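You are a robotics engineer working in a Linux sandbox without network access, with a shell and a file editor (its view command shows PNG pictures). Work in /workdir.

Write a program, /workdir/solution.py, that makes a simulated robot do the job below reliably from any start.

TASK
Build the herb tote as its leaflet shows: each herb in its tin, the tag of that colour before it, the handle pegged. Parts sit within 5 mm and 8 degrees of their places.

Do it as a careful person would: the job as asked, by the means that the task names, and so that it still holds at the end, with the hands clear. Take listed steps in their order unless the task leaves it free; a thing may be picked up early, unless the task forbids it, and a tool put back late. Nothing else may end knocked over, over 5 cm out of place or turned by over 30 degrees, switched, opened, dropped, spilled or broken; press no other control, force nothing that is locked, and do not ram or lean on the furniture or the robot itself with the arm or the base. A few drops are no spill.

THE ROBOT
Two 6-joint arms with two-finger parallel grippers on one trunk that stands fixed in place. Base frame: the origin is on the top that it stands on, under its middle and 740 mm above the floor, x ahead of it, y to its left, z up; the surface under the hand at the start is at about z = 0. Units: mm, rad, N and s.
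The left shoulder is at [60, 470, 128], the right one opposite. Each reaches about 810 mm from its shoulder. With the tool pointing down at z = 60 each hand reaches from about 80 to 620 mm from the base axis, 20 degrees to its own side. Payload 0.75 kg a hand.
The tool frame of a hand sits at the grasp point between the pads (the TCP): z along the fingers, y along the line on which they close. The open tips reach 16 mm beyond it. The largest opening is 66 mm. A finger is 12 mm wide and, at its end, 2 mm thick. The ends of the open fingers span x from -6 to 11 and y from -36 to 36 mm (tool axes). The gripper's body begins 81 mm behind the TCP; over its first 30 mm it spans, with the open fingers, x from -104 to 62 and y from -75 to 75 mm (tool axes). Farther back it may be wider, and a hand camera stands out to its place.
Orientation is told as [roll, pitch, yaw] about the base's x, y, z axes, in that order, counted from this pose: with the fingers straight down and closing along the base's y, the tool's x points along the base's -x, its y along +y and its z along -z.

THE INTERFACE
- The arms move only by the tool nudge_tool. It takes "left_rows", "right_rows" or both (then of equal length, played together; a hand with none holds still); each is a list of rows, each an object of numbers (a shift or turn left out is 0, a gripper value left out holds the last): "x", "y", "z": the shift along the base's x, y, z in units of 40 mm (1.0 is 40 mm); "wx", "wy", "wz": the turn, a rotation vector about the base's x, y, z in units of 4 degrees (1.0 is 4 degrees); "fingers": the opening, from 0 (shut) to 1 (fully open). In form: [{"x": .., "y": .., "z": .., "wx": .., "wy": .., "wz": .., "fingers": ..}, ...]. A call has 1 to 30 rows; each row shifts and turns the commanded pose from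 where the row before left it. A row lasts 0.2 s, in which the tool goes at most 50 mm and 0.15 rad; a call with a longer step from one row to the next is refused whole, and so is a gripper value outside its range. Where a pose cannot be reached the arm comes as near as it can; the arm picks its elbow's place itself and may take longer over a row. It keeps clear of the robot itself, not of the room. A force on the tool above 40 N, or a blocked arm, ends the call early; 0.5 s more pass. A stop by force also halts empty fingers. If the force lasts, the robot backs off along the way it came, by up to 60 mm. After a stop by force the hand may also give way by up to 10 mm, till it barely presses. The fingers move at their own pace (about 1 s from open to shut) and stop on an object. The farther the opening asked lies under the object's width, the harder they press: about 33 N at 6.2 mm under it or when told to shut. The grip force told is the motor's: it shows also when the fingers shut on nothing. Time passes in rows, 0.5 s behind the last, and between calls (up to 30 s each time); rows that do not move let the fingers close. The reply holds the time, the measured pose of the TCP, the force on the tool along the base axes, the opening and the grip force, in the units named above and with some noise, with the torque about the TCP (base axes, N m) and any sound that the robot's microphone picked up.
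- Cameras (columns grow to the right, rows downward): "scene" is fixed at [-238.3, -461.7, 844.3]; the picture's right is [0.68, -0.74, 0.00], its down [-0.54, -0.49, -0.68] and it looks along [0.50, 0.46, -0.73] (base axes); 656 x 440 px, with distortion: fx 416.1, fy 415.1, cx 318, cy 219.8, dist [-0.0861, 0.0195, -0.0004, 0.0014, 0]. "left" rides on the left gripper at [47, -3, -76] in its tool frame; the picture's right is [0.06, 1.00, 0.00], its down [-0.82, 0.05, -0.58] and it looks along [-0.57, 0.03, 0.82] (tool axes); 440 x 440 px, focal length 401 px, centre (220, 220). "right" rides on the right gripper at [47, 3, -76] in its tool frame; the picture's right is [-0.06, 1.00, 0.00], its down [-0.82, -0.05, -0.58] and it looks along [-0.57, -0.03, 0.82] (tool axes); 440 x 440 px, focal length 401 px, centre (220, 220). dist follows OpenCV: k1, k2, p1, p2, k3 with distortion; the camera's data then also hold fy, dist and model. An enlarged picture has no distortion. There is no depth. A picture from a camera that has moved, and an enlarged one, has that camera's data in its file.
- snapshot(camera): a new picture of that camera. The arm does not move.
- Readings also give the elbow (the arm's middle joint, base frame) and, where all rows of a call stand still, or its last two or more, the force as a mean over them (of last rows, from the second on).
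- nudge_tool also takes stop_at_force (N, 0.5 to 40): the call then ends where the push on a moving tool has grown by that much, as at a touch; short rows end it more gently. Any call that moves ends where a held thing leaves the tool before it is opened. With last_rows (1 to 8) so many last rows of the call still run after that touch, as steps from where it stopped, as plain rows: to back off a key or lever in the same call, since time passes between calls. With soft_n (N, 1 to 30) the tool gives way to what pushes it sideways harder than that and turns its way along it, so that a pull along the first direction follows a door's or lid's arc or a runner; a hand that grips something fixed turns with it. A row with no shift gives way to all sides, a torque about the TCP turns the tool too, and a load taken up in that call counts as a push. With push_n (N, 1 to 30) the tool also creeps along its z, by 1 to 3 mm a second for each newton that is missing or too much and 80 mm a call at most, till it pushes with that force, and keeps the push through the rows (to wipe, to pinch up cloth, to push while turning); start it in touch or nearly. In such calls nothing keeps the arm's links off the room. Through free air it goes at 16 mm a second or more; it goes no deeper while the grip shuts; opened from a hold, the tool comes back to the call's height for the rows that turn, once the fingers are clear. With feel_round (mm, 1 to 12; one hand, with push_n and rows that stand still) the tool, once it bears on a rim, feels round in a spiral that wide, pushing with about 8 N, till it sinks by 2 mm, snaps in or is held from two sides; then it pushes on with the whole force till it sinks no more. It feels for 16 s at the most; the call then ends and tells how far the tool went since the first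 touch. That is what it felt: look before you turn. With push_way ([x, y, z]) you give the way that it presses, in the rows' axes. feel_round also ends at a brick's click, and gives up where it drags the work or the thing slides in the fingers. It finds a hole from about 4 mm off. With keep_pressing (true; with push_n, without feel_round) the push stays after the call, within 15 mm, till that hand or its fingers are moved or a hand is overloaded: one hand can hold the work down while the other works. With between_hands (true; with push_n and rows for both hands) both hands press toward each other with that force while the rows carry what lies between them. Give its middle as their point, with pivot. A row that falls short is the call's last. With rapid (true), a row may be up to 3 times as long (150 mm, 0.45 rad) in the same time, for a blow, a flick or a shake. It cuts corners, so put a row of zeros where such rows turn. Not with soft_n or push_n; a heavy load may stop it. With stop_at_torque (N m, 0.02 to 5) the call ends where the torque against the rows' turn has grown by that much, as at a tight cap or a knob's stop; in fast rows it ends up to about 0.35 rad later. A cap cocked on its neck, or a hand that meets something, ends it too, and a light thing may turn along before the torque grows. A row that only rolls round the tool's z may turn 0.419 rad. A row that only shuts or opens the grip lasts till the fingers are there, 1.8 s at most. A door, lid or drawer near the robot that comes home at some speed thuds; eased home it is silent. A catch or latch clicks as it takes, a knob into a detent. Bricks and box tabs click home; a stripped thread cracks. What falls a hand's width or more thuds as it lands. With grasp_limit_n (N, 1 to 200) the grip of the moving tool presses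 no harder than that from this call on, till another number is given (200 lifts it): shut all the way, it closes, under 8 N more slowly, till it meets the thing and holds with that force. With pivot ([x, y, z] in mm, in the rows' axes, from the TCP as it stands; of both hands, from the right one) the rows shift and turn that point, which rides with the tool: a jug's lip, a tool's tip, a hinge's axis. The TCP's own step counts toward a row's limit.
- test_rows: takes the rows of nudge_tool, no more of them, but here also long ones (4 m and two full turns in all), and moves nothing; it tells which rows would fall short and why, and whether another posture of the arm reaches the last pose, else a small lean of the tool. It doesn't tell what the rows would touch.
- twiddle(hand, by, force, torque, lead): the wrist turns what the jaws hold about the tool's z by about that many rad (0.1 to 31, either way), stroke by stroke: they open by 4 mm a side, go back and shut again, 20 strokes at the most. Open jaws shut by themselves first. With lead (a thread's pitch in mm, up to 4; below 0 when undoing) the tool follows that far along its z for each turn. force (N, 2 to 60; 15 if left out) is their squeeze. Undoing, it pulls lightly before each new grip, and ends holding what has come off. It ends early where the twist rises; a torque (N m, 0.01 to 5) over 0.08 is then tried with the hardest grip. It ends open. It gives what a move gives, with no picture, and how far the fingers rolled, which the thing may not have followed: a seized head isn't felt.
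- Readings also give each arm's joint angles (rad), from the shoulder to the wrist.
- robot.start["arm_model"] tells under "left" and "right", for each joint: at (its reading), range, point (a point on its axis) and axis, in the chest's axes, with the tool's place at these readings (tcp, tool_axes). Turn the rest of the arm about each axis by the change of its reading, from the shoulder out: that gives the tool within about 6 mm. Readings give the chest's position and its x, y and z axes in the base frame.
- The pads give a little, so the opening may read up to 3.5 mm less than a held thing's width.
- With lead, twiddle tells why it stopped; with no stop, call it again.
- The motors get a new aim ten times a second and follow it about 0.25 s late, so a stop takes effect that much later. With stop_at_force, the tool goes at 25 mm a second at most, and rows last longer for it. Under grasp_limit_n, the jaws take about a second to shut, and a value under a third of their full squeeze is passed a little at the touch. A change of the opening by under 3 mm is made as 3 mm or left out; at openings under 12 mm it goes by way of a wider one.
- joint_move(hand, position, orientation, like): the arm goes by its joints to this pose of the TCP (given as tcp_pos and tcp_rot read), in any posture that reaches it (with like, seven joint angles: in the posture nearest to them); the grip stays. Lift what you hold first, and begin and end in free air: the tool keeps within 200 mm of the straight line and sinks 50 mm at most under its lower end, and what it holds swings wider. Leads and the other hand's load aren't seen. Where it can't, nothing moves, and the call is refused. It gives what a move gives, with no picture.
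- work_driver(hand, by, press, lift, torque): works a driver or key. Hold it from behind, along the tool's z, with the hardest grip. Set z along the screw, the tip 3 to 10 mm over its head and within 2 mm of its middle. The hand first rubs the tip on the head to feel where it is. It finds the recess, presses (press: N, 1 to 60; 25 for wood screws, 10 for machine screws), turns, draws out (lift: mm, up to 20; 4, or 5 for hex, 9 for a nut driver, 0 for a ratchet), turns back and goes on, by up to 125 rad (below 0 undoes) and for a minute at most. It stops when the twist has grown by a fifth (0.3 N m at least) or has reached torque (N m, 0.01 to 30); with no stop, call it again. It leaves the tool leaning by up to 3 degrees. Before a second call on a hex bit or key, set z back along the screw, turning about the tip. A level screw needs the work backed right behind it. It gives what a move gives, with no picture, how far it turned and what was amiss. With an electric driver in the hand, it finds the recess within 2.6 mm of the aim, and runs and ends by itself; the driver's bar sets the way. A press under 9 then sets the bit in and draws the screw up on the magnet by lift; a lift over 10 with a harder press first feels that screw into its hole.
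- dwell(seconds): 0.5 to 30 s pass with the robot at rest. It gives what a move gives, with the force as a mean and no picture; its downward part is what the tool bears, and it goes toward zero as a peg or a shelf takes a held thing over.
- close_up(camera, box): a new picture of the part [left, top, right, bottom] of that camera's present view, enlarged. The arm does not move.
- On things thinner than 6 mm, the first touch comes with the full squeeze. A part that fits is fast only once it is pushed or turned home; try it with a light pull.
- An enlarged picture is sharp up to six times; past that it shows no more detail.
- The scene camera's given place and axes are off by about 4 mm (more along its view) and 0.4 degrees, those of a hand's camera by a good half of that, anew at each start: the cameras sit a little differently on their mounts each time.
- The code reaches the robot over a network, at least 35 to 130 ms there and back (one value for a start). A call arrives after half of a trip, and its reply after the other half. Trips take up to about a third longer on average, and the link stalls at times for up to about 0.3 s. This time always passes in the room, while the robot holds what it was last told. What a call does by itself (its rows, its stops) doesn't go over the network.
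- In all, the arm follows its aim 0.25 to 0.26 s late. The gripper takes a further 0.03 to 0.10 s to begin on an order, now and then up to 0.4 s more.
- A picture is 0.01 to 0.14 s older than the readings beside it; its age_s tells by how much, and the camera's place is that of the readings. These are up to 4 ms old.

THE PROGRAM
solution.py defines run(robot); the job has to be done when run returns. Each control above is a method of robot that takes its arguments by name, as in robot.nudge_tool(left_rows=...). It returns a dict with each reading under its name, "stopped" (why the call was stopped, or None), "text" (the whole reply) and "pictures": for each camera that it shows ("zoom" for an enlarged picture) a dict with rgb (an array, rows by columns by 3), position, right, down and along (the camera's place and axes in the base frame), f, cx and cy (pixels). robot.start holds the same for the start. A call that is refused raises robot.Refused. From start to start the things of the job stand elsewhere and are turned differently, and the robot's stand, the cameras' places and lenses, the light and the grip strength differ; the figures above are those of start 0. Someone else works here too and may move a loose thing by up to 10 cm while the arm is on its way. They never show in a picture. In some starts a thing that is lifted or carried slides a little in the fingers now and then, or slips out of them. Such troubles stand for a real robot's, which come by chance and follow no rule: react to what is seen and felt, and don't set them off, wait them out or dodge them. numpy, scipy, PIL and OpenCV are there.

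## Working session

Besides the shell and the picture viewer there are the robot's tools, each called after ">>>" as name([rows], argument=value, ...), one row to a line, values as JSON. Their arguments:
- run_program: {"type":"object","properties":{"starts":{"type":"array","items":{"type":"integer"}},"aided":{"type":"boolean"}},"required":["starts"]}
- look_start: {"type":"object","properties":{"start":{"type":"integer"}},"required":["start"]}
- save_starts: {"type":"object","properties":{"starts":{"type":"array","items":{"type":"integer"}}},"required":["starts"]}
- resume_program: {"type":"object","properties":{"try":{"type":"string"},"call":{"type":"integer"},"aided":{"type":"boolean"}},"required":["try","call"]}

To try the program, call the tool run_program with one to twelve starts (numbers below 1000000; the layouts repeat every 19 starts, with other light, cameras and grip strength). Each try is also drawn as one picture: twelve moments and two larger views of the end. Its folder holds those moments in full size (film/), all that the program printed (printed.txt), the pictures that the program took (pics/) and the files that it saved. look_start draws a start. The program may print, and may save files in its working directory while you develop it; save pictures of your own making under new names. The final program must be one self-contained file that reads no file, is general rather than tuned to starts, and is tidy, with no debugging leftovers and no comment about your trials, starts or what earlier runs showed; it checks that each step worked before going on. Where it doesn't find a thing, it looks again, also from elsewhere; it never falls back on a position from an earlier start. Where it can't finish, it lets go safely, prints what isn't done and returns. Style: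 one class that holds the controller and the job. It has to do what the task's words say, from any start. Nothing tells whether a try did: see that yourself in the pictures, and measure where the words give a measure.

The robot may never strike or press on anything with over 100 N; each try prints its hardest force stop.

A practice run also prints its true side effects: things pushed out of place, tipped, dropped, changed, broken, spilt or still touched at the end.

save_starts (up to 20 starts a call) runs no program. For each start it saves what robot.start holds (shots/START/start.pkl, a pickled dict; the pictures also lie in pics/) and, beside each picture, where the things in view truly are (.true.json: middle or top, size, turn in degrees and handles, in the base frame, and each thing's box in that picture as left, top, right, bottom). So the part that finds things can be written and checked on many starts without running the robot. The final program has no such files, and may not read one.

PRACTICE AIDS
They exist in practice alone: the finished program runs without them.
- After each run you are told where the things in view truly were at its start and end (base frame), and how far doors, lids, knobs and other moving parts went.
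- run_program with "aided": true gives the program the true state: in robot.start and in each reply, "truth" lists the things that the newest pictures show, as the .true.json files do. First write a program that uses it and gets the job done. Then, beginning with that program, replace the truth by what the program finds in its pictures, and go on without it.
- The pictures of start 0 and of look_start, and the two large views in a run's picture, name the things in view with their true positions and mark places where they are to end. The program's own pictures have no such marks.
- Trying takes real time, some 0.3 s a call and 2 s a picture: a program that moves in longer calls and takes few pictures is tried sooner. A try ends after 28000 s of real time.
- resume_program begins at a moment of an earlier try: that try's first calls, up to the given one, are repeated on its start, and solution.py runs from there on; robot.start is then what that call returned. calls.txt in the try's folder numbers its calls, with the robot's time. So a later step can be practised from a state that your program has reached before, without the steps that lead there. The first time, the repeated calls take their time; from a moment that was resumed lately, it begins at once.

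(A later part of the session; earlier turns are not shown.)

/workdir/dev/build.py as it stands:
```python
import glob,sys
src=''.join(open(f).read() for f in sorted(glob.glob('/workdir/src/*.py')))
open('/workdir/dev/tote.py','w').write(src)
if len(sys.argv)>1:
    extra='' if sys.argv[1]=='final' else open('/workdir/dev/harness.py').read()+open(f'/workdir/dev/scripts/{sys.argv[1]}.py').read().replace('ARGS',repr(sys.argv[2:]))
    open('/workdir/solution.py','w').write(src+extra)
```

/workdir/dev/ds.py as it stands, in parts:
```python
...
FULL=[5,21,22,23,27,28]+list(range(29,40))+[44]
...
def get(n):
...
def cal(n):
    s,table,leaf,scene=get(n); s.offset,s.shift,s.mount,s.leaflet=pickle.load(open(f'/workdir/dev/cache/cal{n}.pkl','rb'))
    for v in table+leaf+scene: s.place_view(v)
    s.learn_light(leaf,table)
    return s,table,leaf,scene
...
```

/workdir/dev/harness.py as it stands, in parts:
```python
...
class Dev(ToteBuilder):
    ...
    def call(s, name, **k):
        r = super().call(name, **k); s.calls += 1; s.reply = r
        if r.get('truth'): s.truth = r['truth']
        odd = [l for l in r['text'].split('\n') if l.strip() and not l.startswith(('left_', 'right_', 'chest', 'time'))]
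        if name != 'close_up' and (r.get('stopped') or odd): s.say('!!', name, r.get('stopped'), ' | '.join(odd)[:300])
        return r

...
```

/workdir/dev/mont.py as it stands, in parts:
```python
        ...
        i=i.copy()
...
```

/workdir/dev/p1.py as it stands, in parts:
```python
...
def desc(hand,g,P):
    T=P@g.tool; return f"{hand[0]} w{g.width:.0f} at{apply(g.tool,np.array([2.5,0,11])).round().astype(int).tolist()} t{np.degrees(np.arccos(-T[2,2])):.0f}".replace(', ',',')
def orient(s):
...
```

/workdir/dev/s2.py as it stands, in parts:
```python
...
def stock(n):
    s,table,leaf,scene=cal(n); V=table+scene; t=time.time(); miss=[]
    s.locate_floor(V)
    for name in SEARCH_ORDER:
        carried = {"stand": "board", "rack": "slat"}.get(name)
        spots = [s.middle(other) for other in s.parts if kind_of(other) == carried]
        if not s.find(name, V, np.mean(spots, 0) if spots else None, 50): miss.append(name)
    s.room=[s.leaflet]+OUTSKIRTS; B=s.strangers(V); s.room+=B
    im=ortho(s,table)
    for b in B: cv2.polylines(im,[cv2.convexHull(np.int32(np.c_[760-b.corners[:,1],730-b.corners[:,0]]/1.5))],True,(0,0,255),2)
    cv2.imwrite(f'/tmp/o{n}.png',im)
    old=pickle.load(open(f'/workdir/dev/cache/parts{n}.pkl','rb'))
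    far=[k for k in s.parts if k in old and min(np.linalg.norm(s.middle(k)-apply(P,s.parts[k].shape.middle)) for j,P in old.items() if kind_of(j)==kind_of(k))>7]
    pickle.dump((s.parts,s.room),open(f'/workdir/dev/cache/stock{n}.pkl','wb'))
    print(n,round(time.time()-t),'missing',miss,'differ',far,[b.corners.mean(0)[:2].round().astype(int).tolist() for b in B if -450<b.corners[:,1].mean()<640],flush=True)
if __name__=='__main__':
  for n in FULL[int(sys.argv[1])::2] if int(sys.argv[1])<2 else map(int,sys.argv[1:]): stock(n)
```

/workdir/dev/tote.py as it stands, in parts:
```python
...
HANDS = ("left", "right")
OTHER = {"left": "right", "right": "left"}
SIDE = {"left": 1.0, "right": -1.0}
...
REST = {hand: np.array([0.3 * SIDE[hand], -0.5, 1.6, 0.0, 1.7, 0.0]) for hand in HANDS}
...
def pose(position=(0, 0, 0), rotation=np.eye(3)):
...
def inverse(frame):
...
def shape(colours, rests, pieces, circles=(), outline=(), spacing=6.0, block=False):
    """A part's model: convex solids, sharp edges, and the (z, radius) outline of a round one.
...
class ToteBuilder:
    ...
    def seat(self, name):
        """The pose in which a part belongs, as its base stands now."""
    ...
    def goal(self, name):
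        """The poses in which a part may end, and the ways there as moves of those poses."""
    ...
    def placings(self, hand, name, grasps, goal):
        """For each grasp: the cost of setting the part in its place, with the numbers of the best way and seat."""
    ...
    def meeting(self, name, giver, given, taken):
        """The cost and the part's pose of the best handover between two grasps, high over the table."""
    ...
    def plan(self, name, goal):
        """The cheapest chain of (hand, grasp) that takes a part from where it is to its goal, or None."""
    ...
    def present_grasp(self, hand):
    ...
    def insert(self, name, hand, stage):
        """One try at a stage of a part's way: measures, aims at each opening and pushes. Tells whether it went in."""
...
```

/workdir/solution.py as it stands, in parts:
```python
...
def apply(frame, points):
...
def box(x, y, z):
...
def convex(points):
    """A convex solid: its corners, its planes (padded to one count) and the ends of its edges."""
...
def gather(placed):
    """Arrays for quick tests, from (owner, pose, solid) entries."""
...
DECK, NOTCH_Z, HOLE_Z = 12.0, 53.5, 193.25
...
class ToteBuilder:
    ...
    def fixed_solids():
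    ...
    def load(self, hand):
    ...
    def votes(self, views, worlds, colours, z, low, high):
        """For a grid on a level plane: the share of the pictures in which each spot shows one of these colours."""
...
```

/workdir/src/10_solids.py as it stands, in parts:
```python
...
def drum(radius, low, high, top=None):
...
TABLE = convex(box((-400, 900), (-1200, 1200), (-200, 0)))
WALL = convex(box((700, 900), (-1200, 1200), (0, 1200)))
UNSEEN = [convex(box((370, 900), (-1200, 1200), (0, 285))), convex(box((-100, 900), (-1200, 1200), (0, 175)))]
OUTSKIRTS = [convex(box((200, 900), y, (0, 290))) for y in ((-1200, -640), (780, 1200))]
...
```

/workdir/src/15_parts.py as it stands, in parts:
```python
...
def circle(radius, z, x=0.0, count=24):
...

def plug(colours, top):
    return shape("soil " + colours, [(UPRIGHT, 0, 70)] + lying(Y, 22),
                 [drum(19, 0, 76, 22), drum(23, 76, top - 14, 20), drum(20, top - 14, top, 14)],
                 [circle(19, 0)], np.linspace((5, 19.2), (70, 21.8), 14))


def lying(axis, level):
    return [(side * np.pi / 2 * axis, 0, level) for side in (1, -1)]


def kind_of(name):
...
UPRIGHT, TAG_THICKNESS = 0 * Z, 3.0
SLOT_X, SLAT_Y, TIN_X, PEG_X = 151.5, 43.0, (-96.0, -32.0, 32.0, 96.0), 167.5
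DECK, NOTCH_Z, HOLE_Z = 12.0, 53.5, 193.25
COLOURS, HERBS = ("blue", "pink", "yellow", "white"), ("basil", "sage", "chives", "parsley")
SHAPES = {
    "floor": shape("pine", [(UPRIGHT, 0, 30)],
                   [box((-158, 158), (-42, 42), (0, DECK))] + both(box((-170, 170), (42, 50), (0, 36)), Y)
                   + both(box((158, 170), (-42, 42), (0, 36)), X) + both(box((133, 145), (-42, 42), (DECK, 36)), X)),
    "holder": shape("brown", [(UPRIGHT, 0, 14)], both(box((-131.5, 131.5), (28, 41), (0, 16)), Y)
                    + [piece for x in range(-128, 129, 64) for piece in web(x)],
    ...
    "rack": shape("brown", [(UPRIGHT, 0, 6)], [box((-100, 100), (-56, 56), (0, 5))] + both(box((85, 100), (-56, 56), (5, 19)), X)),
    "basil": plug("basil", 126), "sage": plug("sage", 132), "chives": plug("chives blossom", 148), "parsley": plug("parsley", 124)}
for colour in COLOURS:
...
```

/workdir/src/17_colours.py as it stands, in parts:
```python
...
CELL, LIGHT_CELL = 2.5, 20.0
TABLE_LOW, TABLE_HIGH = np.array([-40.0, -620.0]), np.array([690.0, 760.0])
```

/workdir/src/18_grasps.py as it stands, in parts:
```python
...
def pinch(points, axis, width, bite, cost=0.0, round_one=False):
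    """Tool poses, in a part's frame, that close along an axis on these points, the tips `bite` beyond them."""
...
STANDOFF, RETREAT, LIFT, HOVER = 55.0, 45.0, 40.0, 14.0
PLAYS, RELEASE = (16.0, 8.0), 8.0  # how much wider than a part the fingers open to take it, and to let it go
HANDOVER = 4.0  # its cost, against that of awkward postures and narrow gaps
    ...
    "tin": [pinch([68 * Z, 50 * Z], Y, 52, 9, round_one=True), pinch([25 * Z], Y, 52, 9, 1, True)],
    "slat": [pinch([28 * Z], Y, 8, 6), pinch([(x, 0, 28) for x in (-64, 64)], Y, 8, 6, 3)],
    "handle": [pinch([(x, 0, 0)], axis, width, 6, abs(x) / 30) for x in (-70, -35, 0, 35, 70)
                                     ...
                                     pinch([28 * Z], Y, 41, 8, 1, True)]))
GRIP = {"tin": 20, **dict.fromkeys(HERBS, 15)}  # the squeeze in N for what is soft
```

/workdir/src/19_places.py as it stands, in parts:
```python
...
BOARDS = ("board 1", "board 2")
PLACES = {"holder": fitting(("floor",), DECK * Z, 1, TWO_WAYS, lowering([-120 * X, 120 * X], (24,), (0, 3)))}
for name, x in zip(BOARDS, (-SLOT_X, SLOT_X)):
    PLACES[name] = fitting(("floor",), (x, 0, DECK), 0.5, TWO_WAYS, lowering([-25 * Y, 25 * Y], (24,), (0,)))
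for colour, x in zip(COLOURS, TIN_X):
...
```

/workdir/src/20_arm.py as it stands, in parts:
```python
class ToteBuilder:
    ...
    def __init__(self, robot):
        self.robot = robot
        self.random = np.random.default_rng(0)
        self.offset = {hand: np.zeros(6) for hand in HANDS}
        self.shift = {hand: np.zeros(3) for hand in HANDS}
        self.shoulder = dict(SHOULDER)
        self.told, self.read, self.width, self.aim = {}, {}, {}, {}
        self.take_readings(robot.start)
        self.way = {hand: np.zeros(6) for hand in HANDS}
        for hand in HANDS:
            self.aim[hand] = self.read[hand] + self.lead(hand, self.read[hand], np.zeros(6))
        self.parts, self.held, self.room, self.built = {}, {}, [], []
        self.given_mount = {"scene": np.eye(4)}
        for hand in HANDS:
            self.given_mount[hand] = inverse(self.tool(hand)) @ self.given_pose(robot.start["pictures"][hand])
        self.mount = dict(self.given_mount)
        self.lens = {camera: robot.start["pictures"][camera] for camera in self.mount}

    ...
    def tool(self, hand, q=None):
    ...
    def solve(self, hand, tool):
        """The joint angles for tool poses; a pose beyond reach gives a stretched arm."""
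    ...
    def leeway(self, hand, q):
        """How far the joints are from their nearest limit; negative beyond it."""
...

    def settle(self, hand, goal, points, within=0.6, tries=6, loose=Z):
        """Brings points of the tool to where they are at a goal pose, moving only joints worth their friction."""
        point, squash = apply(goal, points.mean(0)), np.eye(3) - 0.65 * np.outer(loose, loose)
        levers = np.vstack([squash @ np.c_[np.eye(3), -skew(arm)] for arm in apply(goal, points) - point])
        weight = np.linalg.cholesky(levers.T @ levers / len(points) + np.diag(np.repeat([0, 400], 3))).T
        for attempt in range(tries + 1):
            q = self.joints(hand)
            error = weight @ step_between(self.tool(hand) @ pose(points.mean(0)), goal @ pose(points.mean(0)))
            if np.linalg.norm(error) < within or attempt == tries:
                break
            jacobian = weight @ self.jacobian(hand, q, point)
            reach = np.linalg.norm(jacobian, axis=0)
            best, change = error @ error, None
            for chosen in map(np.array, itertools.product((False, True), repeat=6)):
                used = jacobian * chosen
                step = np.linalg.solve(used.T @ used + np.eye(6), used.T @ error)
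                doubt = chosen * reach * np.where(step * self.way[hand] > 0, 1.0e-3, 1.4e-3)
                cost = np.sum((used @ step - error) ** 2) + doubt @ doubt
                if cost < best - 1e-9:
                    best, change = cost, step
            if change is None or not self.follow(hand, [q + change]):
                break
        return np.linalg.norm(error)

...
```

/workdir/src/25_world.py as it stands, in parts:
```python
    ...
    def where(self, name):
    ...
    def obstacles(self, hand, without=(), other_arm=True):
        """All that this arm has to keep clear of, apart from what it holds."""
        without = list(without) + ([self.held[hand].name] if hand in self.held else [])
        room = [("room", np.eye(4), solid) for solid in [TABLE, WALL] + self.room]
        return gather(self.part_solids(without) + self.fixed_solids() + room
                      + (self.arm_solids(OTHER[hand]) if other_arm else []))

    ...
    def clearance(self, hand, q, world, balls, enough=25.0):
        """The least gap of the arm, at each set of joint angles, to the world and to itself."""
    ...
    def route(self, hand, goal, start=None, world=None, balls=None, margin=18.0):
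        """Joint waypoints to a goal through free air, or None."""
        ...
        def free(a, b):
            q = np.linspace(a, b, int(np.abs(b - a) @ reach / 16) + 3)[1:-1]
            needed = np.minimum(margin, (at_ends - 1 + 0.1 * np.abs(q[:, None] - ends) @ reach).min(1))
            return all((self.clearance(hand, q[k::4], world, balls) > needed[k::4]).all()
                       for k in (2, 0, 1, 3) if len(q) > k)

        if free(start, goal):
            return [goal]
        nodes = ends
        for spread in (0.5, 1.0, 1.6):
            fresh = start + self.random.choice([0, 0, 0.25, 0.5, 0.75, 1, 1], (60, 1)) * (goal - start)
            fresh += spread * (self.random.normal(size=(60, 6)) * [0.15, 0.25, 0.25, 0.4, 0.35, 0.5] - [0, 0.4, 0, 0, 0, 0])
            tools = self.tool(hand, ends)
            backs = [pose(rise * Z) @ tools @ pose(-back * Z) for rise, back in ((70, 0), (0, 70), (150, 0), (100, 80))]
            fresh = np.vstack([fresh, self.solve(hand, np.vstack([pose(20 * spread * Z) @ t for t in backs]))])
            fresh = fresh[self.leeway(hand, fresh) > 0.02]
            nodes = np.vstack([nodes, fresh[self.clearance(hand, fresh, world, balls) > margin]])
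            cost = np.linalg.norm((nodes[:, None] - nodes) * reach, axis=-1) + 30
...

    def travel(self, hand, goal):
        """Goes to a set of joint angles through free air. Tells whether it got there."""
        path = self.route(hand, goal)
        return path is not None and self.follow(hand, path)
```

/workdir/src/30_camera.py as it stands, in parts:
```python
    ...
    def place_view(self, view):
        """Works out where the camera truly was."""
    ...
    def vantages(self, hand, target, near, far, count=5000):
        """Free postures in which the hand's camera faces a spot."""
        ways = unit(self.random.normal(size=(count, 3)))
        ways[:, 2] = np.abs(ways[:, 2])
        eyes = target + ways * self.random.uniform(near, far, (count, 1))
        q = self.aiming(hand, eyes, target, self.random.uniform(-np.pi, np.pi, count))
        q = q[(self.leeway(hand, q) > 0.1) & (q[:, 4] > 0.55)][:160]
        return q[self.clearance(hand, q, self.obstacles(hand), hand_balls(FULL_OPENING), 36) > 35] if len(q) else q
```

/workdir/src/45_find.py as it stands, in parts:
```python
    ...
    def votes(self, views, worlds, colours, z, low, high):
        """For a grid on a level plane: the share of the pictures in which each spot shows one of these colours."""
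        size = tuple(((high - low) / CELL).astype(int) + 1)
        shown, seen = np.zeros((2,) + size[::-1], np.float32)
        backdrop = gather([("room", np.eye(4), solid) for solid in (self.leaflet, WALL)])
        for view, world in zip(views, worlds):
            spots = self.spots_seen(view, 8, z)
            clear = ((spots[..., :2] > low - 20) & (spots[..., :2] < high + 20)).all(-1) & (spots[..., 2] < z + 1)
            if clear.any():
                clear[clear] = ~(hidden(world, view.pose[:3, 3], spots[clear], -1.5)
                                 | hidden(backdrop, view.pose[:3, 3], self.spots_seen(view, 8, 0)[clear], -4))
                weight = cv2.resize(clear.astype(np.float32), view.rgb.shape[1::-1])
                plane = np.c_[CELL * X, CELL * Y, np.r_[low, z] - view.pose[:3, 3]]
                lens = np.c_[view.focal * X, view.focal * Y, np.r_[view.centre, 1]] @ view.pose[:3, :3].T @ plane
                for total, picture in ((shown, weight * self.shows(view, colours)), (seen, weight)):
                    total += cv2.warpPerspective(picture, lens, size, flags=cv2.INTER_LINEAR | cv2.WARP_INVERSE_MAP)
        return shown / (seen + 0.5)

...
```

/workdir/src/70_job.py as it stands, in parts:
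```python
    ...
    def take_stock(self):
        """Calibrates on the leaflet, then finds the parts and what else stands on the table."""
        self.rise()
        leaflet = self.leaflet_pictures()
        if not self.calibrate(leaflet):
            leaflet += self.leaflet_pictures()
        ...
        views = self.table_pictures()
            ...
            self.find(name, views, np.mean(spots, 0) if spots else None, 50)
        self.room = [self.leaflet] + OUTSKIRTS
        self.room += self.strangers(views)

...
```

```bash
cd /workdir; sed -i "s/not l.startswith(('left_', 'right_', 'chest', 'time'))\]/not l.startswith(('left_', 'right_', 'chest', 'time', 'stops so far')) and 'joints allow' not in l]/" dev/harness.py; cd runs; L(){ grep -v 'None .* joints allow a turn about the tool.s z of: \[[-0-9., ]*\]\( | stops so far.*\)\?$' $1 | grep -v 'dwell None'| cut -c1-230; }; L 018_start21/log.txt | sed -n '/^ 25[3-9]/,/^ 264/p'; echo; L 018_start22/log.txt | tail -12; echo;  L 018_start27/log.txt | tail -8; echo; L 018_start32/log.txt | tail -9; grep -h 'misfit' 018_start*/log.txt | awk '{printf "%s %s %s; ", $4,$(NF-1),$NF}'
```

```text
 256   46  settle right = 4.39
 257   46  !! nudge_tool stopped in row 1 (right hand): the force on the tool passed its limit at 43 N (the readings are from after the stop); the commanded pose is now the measured one right joints allow a turn about the tool's z
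 257   46  fingers right 0 -> 5.4 0.3
 259   46  fingers right 66 -> 65.6 0.0
 262   46   !! nudge_tool stopped in row 2 (right hand): the force on the tool passed its limit at 45 N (the readings are from after the stop); the commanded pose is now the measured one right joints allow a turn about the tool's 
 262   46  settle right = 10.74
 263   46  fingers right 0 -> 0.0 0.0
 265   46  fingers right 66 -> 66.0 0.1
 268   46  settle right = 0.52
 269   46  fingers right 0 -> 47.9 4.0
 271   46  fingers right 66 -> 66.0 0.1
 272   46  settle right = 0.56
 273   46  fingers right 0 -> 47.6 7.8
 275   46  fingers right 66 -> 65.6 0.0
 276   46  settle right = 0.30
 277   46  fingers right 0 -> 47.9 3.6
 279   46  fingers right 66 -> 66.0 0.0

 512   58   settle right = 0.28
 513   58   fit#51 r [white tin s0.83 n45 d[ 0.2  0.  -1.3 -0.1  0.2  0. ]]
 514   58   settle right = 0.93
 515   58   fit#52 r [white tin s0.86 n48 d[-0.1  0.3 -0.1  0.2  0.  -0. ]]
 515   58   settle right = 0.36
 516   58   settle right = 0.89
 517   58   fingers right 0 -> 52.1 18.9
 518   58  > put white tin right
 518   59   travel failed right [1.22, 0.38, 1.32, 0.02, 1.7, 0.08] clear [16.1 11.3]
 518   59   travel failed right [1.22, 0.38, 1.32, 0.02, 1.7, 0.08] clear [16.1 11.3]
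 518   60   travel failed right [1.22, 0.38, 1.32, 0.02, 1.7, 0.08] clear [16.1 11.3]
 518   60  TROUBLE no free way was found

 318   46   settle right = 0.33
 319   46   settle right = 0.63
 320   46   fingers right 0 -> 52.4 18.5
 321   46  > put blue tin right
 321   46   travel failed right [1.33, 0.41, 1.34, 0.32, 0.94, 2.46] clear [25.  24.7]
 321   46   travel failed right [1.33, 0.41, 1.34, 0.32, 0.94, 2.46] clear [25.  24.7]
 321   47   travel failed right [1.33, 0.41, 1.34, 0.32, 0.94, 2.46] clear [25.  24.7]
 321   47  TROUBLE no free way was found

 363   52  CHECKPOINT blue tin 363
 363   52  > locate pink tin
 367   52   fingers right 66.0 -> 66.0 0.0
 368   52   fit#30 slr [pink tin s0.72 n206 d[ 0.6  0.1  0.5  0.1 -0.5  0. ]]
 368   53  plan pink tin (0.8, ['right w52 at[ 0.  0. 65.] z[ 0.  0. -1.]'])
 368   53  > pick pink tin right 
 373   54   settle right = 1.71
 374   54   fit#31 r [pink tin s0.03 n51 d[-0.3  0.2 -0.1 -0.1 -0.2  0. ]]
 374   54  TROUBLE it has moved
holder 2.12 0.01; board 2.44 0.01; board 1.84 0.01; blue 1.10 0.01; pink 0.67 0.01; yellow 0.88 0.00; holder 2.49 0.01; board 2.08 0.01; board 2.58 0.01; holder 2.19 0.00; board 2.38 0.00; board 2.61 0.00; blue 0.93 0.01; 
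```

```bash
cd /workdir/runs; python3 -c "
import cv2,numpy as np
a=[cv2.imread(f'018_start32/dbg/{k:03d}.jpg') for k in (30,31)]
b=cv2.imread('018_start22/dbg/011.jpg')
im=np.hstack(a); w=max(im.shape[1],b.shape[1])
f=lambda x:cv2.copyMakeBorder(x,0,0,0,w-x.shape[1],0)
cv2.imwrite('/workdir/view/a.png',cv2.resize(np.vstack([f(im),f(b)]),None,fx=.75,fy=.75,interpolation=cv2.INTER_AREA))"; grep -n "^ 25[0-6]" 018_start21/log.txt | cut -c1-100; sed -n '366,374p' 018_start32/calls.txt
```

```text
263: 250   46  !! nudge_tool None right joints allow a turn about the tool's z of: [4.189, -1.92]
264: 250   46  fingers right 0 -> 0.0 25.6
265: 252   46  !! nudge_tool None right joints allow a turn about the tool's z of: [4.189, -1.92]
266: 252   46  fingers right 66 -> 66.0 0.4
267: 253   46  !! nudge_tool None right joints allow a turn about the tool's z of: [4.189, -1.92]
268: 254   46   !! nudge_tool None right joints allow a turn about the tool's z of: [4.189, -1.92]
269: 255   46   !! nudge_tool None right joints allow a turn about the tool's z of: [4.189, -1.92]
270: 256   46   !! nudge_tool None right joints allow a turn about the tool's z of: [4.189, -1.92]
271: 256   46  settle right = 4.39
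366 767.1 s nudge_tool
367 768.5 s nudge_tool
368 768.6 s close_up
369 776.5 s nudge_tool
370 783.0 s nudge_tool
371 785.0 s nudge_tool
372 791.6 s nudge_tool
373 793.0 s nudge_tool
374 793.0 s close_up
```

View /workdir/view/a.png

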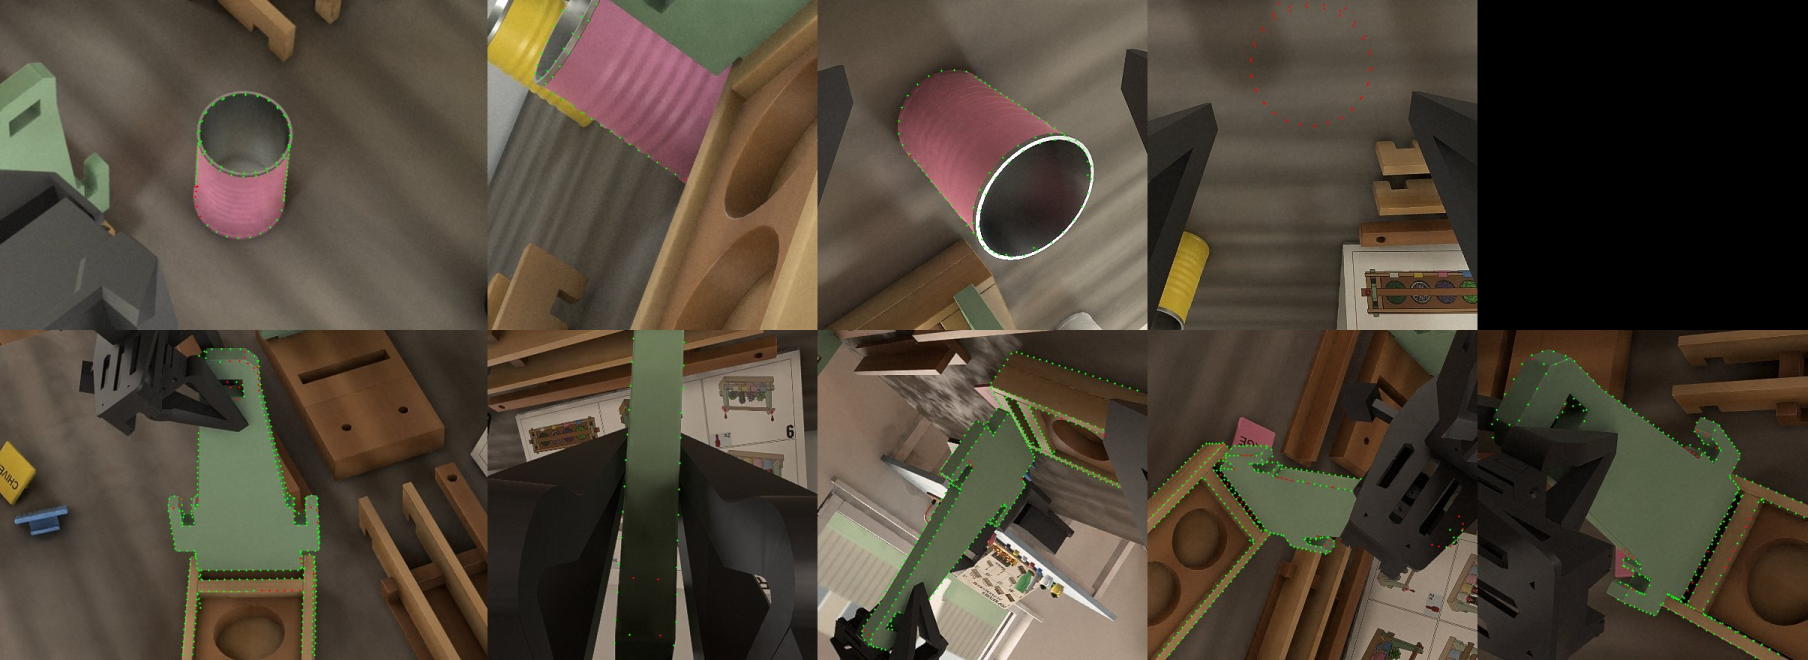

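```bash
cd /workdir/runs; ls 018_start22/pics | wc -l; ls 018_start22/pics | sed -n '120,135p' | tr '\n' ' '; python3 -c "
import cv2,numpy as np,glob
fs=sorted(glob.glob('018_start*/dbg/*.jpg'))
ims=[]
for f in ['018_start22/dbg/004.jpg','018_start22/dbg/015.jpg','018_start27/dbg/004.jpg','018_start32/dbg/004.jpg','018_start32/dbg/011.jpg']:
    im=cv2.imread(f); w=im.shape[1]; ims+= [im[:,w-440:],im[:,w-880:w-440]]
g=lambda x:(255*(x/255.)**.55).astype(np.uint8)
cv2.imwrite('/workdir/view/a.png',cv2.resize(g(np.vstack([np.hstack(ims[:5]),np.hstack(ims[5:])])),None,fx=.8,fy=.8,interpolation=cv2.INTER_AREA))"
```

```text
408
165_zoom.png 166_zoom.json 166_zoom.png 167_zoom.json 167_zoom.png 168_zoom.json 168_zoom.png 171_zoom.json 171_zoom.png 175_zoom.json 175_zoom.png 177_zoom.json 177_zoom.png 186_zoom.json 186_zoom.png 187_zoom.json 
```

View /workdir/view/a.png

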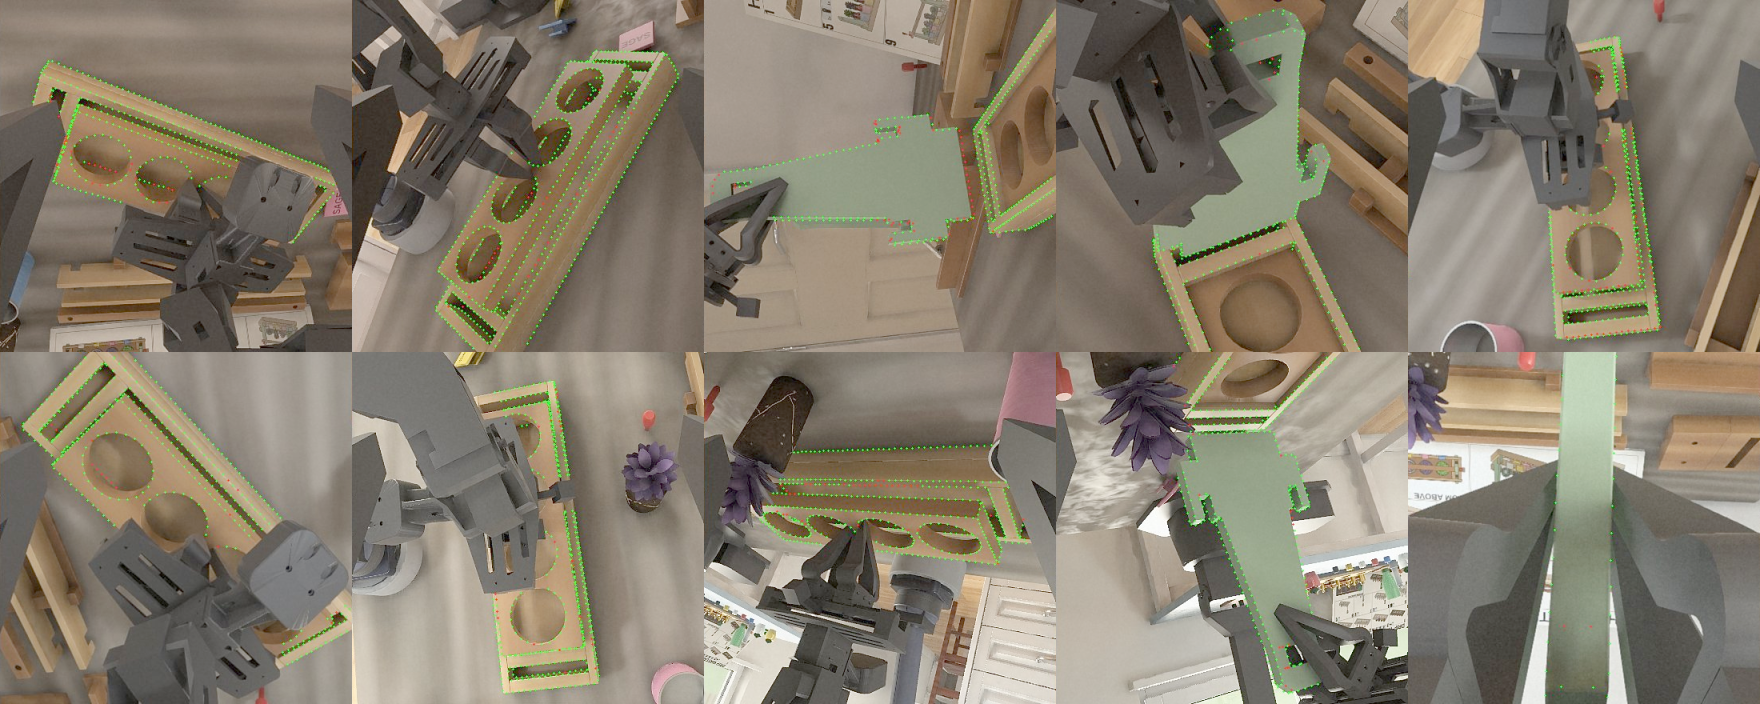

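```bash
cd /workdir
cd dev; cat > t.py <<'E'
from ds import *
for n in FULL:
    s,table,leaf,scene=cal(n); parts,room=pickle.load(open(f'cache/stock{n}.pkl','rb'))
    c=s.leaflet.corners; low=c[c[:,2]<5]; 
    V=table; W=[gather(s.fixed_solids()+[('r',np.eye(4),s.leaflet)])]*len(V)
    import tote; tote.WALL=convex(box((1700,1900),(-1,1),(0,1)))
    lo=np.array([560.,-450]); v=s.votes(V,W,['white',None],0,lo,np.array([900.,600]))
    row=[]
    for sl in (slice(0,60),slice(360,420)):
        m=v[sl].mean(0); row.append(int(560+2.5*np.argmax(m>.35)) if (m>.35).any() else -1)
    print(n,'foot',low[:,0].min().round(),np.sort(low[:,0])[1].round(),'top',c[c[:,2]>200][:,0].round(),'wall',row,'max part',max(apply(p.pose,p.shape.corners)[:,0].max() for p in parts.values()).round())
E
python3 t.py
```

```text
5 foot 521.0 543.0 top [695. 672.] wall [750, 755] max part 635.0
21 foot 536.0 537.0 top [687. 686.] wall [757, 755] max part 609.0
22 foot 526.0 540.0 top [676. 690.] wall [755, 752] max part 688.0
23 foot 522.0 532.0 top [673. 683.] wall [745, 745] max part 648.0
27 foot 510.0 512.0 top [661. 664.] wall [740, 750] max part 608.0
28 foot 538.0 539.0 top [691. 690.] wall [750, 750] max part 629.0
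29 foot 536.0 537.0 top [688. 689.] wall [752, 725] max part 615.0
30 foot 511.0 523.0 top [663. 675.] wall [747, 750] max part 590.0
31 foot 516.0 523.0 top [667. 674.] wall [742, 750] max part 637.0
32 foot 513.0 533.0 top [683. 662.] wall [755, 757] max part 558.0
33 foot 535.0 537.0 top [687. 686.] wall [750, 750] max part 613.0
34 foot 485.0 488.0 top [638. 636.] wall [700, 705] max part 552.0
35 foot 510.0 515.0 top [662. 666.] wall [750, 750] max part 629.0
36 foot 518.0 532.0 top [670. 684.] wall [755, 750] max part 621.0
37 foot 504.0 525.0 top [678. 656.] wall [742, 802] max part 564.0
38 foot 484.0 486.0 top [637. 635.] wall [697, 700] max part 624.0
39 foot 485.0 487.0 top [637. 636.] wall [702, 705] max part 528.0
44 foot 536.0 536.0 top [687. 688.] wall [752, 750] max part 568.0
```

```bash
cd /workdir && python3 - <<'E'
def sub(f,a,b,n=1):
    s=open(f).read(); assert a in s,(f,a); open(f,'w').write(s.replace(a,b) if n==0 else s.replace(a,b,n))
def cut(f,a,b,new):
    s=open(f).read(); i=s.index(a); j=s.index(b,i) if b else len(s); open(f,'w').write(s[:i]+new+s[j:])
sub('src/17_colours.py',"np.array([690.0, 760.0])","np.array([720.0, 760.0])")
sub('src/10_solids.py',"WALL = convex(box((700, 900), (-1200, 1200), (0, 1200)))\n","")
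sub('src/10_solids.py',"UNSEEN = [convex(box((370, 900), (-1200, 1200), (0, 285))), convex(box((-100, 900), (-1200, 1200), (0, 175)))]",
 "UNSEEN = [convex(box((x, 900), (-1200, 1200), (0, z))) for x, z in ((-100, 175), (370, 285), (690, 1200))]")
sub('src/25_world.py',"[TABLE, WALL] + self.room","[TABLE] + self.room")
sub('src/35_survey.py',"        for hand in HANDS:\n            change = self.motors","        self.wall = convex(box((sheet[1::2, 0].mean() + 50, 1000), (-1200, 1200), (0, 1200)))\n        for hand in HANDS:\n            change = self.motors")
sub('src/45_find.py',"(self.leaflet, WALL)","(self.leaflet, self.wall)")
sub('src/70_job.py',"[self.leaflet] + OUTSKIRTS","[self.leaflet, self.wall] + OUTSKIRTS")
sub('dev/ds.py',"    for v in table+leaf+scene: s.place_view(v)\n    s.learn","    c=s.leaflet.corners; s.wall=convex(box((c[c[:,2]>200,0].mean()+50,1000),(-1200,1200),(0,1200)))\n    for v in table+leaf+scene: s.place_view(v)\n    s.learn")
sub('dev/s2.py',"[s.leaflet]+OUT","[s.leaflet,s.wall]+OUT")
P='src/15_parts.py'
sub(P,"DECK, NOTCH_Z, HOLE_Z = 12.0,","DECK, NOTCH_Z, HOLE_Z = 14.0,")
cut(P,"def plug(","def lying",'''def plug(colours, top, radius):
    """A herb: its root ball, and its leaves as an upright ellipsoid."""
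    cuts = [(76 + (top - 76) * height, radius * width) for height, width in ((0, 0.8), (0.4, 1), (0.6, 1), (0.85, 0.75), (1, 0.3))]
    leaves = [drum(lower, low, high, upper) for (low, lower), (high, upper) in zip(cuts, cuts[1:])]
    return shape("soil " + colours, [(UPRIGHT, 0, 70)] + lying(Y, 22), [drum(19, 0, 76, 22)] + leaves,
                 [circle(19, 0)], np.linspace((5, 19.2), (70, 21.8), 14))


''')
sub(P,'''    "basil": plug("basil", 126), "sage": plug("sage", 132), "chives": plug("chives blossom", 148), "parsley": plug("parsley", 124)}''',
'''    "basil": plug("basil", 126, 23.5), "sage": plug("sage", 132, 23),
    "chives": plug("chives blossom", 148, 21.5), "parsley": plug("parsley", 124, 24.5)}''')
L='src/19_places.py'
sub(L,"120 * X], (24,), (0, 3))","120 * X], (22,), (0, 3))")
sub(L,"25 * Y], (24,), (0,))","25 * Y], (22,), (0,))")
sub('src/18_grasps.py',"dict.fromkeys(HERBS, 15)","dict.fromkeys(HERBS, 13)")
sub('src/18_grasps.py','''    "slat": [pinch([28 * Z], Y, 8, 6), pinch([(x, 0, 28) for x in (-64, 64)], Y, 8, 6, 3)],''',
'''    "slat": [pinch([(x, 0, 30)], Y, 8, bite, abs(x) / 20 + 1.5 * (bite < 6))
             for x in (-64, -8, 0, 8, 64) for bite in (4, 7)],''')
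sub('src/18_grasps.py',"PLAYS, RELEASE = (16.0, 8.0), 8.0","PLAYS, RELEASE = (16.0, 8.0), 6.0")
sub('src/30_camera.py',"(q[:, 4] > 0.55)][:160]","(q[:, 4] > 0.55) & (np.abs(q[:, 0] + 0.3 * SIDE[hand]) < 1.6)][:160]")
A='src/20_arm.py'
sub(A,"within=0.6, tries=6, loose=Z):","within=0.6, tries=6, loose=0 * Z):")
sub(A,"np.eye(3) - 0.65 * np.outer(loose, loose)","np.eye(3) - 0.85 * np.outer(loose, loose)")
sub(A,"np.repeat([0, 400], 3)","np.repeat([0, 200], 3)")
sub(A,"""            if np.linalg.norm(error) < within or attempt == tries:
""","""            if np.linalg.norm(error) < within or attempt == tries or (attempt > 1 and np.linalg.norm(error) > 5):
""")
W='src/25_world.py'
cut(W,"        nodes = ends\n","    def travel",'''        nodes, tools = ends, self.tool(hand, ends)
        passed, blocked = set(), [(0, 1)]
        for spread in (0.5, 1.0, 1.0, 1.5, 1.5):
            shares = self.random.choice([0, 0, 0.2, 0.35, 0.5, 0.65, 0.8, 1, 1], (60, 1))
            between = start + shares * (goal - start)
            shaken = between + spread * (self.random.normal(size=(60, 6)) * [0.15, 0.25, 0.25, 0.4, 0.35, 0.5] - 0.4 * np.eye(6)[1])
            shifted = pose(spread * (self.random.normal(size=(60, 3)) * 70 + 90 * Z)) @ self.tool(hand, between)
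            backs = [pose(rise * spread * Z) @ tools @ pose(-back * spread * Z) for rise, back in ((90, 0), (0, 90), (170, 0), (110, 90))]
            fresh = np.vstack([shaken, self.solve(hand, np.vstack(backs + [shifted]))])
            fresh = fresh[self.leeway(hand, fresh) > 0.02]
            nodes = np.vstack([nodes, fresh[self.clearance(hand, fresh, world, balls) > margin]])
            length = np.linalg.norm((nodes[:, None] - nodes) * reach, axis=-1)
            cost = 40 + length + length ** 2 / 700 * (spread > 0.5)
            for _ in range(60):
                cost[tuple(np.transpose(blocked))] = cost.T[tuple(np.transpose(blocked))] = np.inf
                before, chain = dijkstra(cost, indices=0, return_predecessors=True)[1], [1]
                while chain[0] > 0:
                    chain.insert(0, before[chain[0]])
                if chain[0] < 0:
                    break
                for a, b in zip(chain, chain[1:]):
                    if (a, b) not in passed and not free(nodes[a], nodes[b]):
                        blocked.append((a, b))
                        break
                    passed.add((a, b))
                else:
                    return list(nodes[chain[1:]])
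        return None

''')
E
python3 dev/build.py; cd dev; cat > p2.py <<'E'
# offline dry run of the whole job: plans and routes, no pictures
from ds import *
import os
def desc(hand,g,P):
    T=P@g.tool; return f"{hand[0]} w{g.width:.0f} at{apply(g.tool,np.array([2.5,0,11])).round().astype(int).tolist()} t{np.degrees(np.arccos(-T[2,2])):.0f}".replace(', ',',')
def setup(n):
    s,*_=cal(n); s.parts,s.room=pickle.load(open(f'/workdir/dev/cache/stock{n}.pkl','rb'))
    if not any(r.corners[:,2].max()>1000 for r in s.room): s.room.append(s.wall)
    for k,p in s.parts.items(): p.shape=SHAPES[kind_of(k)]
    for h in HANDS: s.read[h]=REST[h]-s.offset[h]
    return s
def go(s,h,T):
    q=T if T.ndim==1 else s.solve(h,T); t=time.time(); p=s.route(h,q); s.read[h]=q-s.offset[h]; s.rt.append(time.time()-t); return p is not None
def jump(s,h,T): s.read[h]=s.solve(h,T)-s.offset[h]
def dry(s,name,c,goal):
    bad=''
    for k,(h,g) in enumerate(c.steps):
        if k:
            gv=OTHER[h]; F=s.meeting(name,gv,c.steps[k-1][1],g)[1]
            if F is None: return bad+'M'
            bad+='m'*(not go(s,gv,F@inverse(s.held[gv].grip)))
        s.width[h]=min(66,g.width+getattr(g,'play',16)); T=s.where(name)@g.tool
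        bad+='g'*(not go(s,h,T@pose(-STANDOFF*Z))); jump(s,h,T); s.width[h]=g.width
        if k:
            s.parts[name].pose=s.where(name); del s.held[gv]; jump(s,gv,s.tool(gv)@pose(-RETREAT*Z))
        s.held[h]=Record(name=name,grip=inverse(g.tool),width=g.width)
        if k: bad+='r'*(not go(s,gv,REST[gv]))
        else: jump(s,h,pose(LIFT*Z)@T)
    cost,(w,t)=s.placings(h,name,s.present_grasp(h),goal); mv=goal.ways[w[0]].moves; T=goal.seats[t[0]]@g.tool; s.way_no=w[0]
    bad+='p'*(not go(s,h,mv[0]@T)); del s.held[h]; s.parts[name].pose=goal.seats[t[0]]; jump(s,h,mv[-1]@T@pose(-RETREAT*Z)); s.width[h]=g.width+RELEASE
    return bad+'b'*(not go(s,h,REST[h]))
if __name__=='__main__':
  only=os.environ.get('ONLY')
  for n in FULL[int(sys.argv[1])::2] if int(sys.argv[1])<2 else map(int,sys.argv[1:]):
    s=setup(n); row=[]; s.rt=[0]
    for name in PLACES:
        if name not in s.parts: s.parts[name]=Record(shape=SHAPES[kind_of(name)],pose=s.seat(name)); row.append('   -  '); continue
        if not only or any(o in name for o in only.split(',')):
            t=time.time(); G=s.goal(name); c=s.plan(name,G); t=time.time()-t; P=s.where(name); bad=dry(s,name,c,G) if c else ''; s.held={}
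            for h in HANDS: s.read[h]=REST[h]-s.offset[h]
            row.append(f"{c.cost:3.0f}{'abc'[len(c.steps)-1]}{bad.upper():2s}" if c else ' None ')
            if int(sys.argv[1])>1: print(n,f'{name:10s} {t:.1f}s',c and (round(float(c.cost),1),bad,s.way_no,[desc(h,g,P if k==0 else s.seat(name)) for k,(h,g) in enumerate(c.steps)]),flush=True)
        s.parts[name].pose=s.seat(name)
    print(f'{n:2d}',''.join(row),f'route max {max(s.rt):.1f} sum {sum(s.rt):.0f}',flush=True)
E
export OMP_NUM_THREADS=1; python3 p2.py 0 > /tmp/a.txt 2>&1 & python3 p2.py 1; wait; cat /tmp/a.txt
```

```text
21  13a    1aPB  2a    1a    1a    1a    1aP   2a    2a    2a    2a   None  None   8b    6b    7b    7b    1a    4a   11b   route max 1.4 sum 10
23  11a    1aPB  2a    1a    1a    1a    1aP   2aP   2a    2a    5a   None  None   9b    2a    8bM  14bM   1a    3a   11b   route max 1.8 sum 17
28  14a    1aGB  1a    1a    1a    4aP   1a    7a    2a    9a    5a   None  None  12c   13c   15c    2a   None   3a    4a   route max 1.8 sum 15
30   5a    1aB   2a    1a    1a    1a    1a    2a    2a    2aP   5a   None  None  None   7b    7b    7b    1a    3a   11b   route max 1.1 sum 9
32   4a    1a    2a    1a    1a    1a    1a    2a    2a    2a    2a   None  None  11b    7b    7b   None   1a    3a   25b   route max 0.9 sum 6
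34  13a    1aP   2a    1a    1a    1a    1aP   2a    2a    2a    3a   None  None   5aP   9b    6b    7b    3a    3a   13b   route max 1.7 sum 13
36   9a    1a    2a    1a    1a    1a    1aP   2a    2a    2a    3a   None  None   8b    6b    8b    7bM   2a    3a   16b   route max 1.2 sum 8
38  11a    1a    2a    1a    1a    1aP    -    2a    2a    2a    6a   None  None   9b   None   7b    8b    2a    3a   16a   route max 1.0 sum 6
44   8a    1a    2a    1a    1aP   1aP   1a    2a    2a    2a    2a   None  None   9b    3a    4a    6b    1a    3a   12b   route max 1.3 sum 12
 5  11a    1aB   2a    1a    1a    1a   10aP   2a    2a    2a    5a   None  None   4aP   3aP   7b    7b    1a    3a   11b   route max 1.7 sum 16
22   7a    1a    2a    1a    1a    1a    1aP   2aP   2a    2a    3a   None  None   8b    7b    7b   None   1a    4a   17aP  route max 1.4 sum 10
27   6a    1aPB  2a    1a    1a    1aP   1aP   2a    2a    2aP   2a   None  None   8b    6b    6b    3a    1a    3a   18a   route max 1.7 sum 15
29  10a    1a    2a    1a    1a    1a    1aP   2a    2a    2a    2a   None  None   4aP   8b    6b    7b    1a    3a   25b   route max 1.4 sum 8
31   7a    1a    2a    1aP   1a    1aPB  1aP   2a    2a    2a    2aP  None  None  15b    7b    7b    7b    1a    3a   16a   route max 1.6 sum 14
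33  14a    1aGPB  2a    1a    1a    1a    5aP   2aP   2aP   2a    8aP  None  None   5a   14b    8b    6b    1a    3a    8a   route max 1.9 sum 17
35   5a    1aGB  1aB   2a    1a   None   4a   17b    2a   11b    2a   None  None  16c   13c    2a    3a    1a    3a    4a   route max 1.3 sum 13
37  None   1a    2a    1a    1a    1a    1aP   2a    2a    2a    2a   None  None   8b    8b    9b    5a    1a    3a   18a   route max 1.7 sum 11
39   9a    1a    2a    1a    1a    1a    1a    2a    2a    2a    4a   None  None   2a   None  12bM   7b    1a    3a   16a   route max 1.3 sum 11
```

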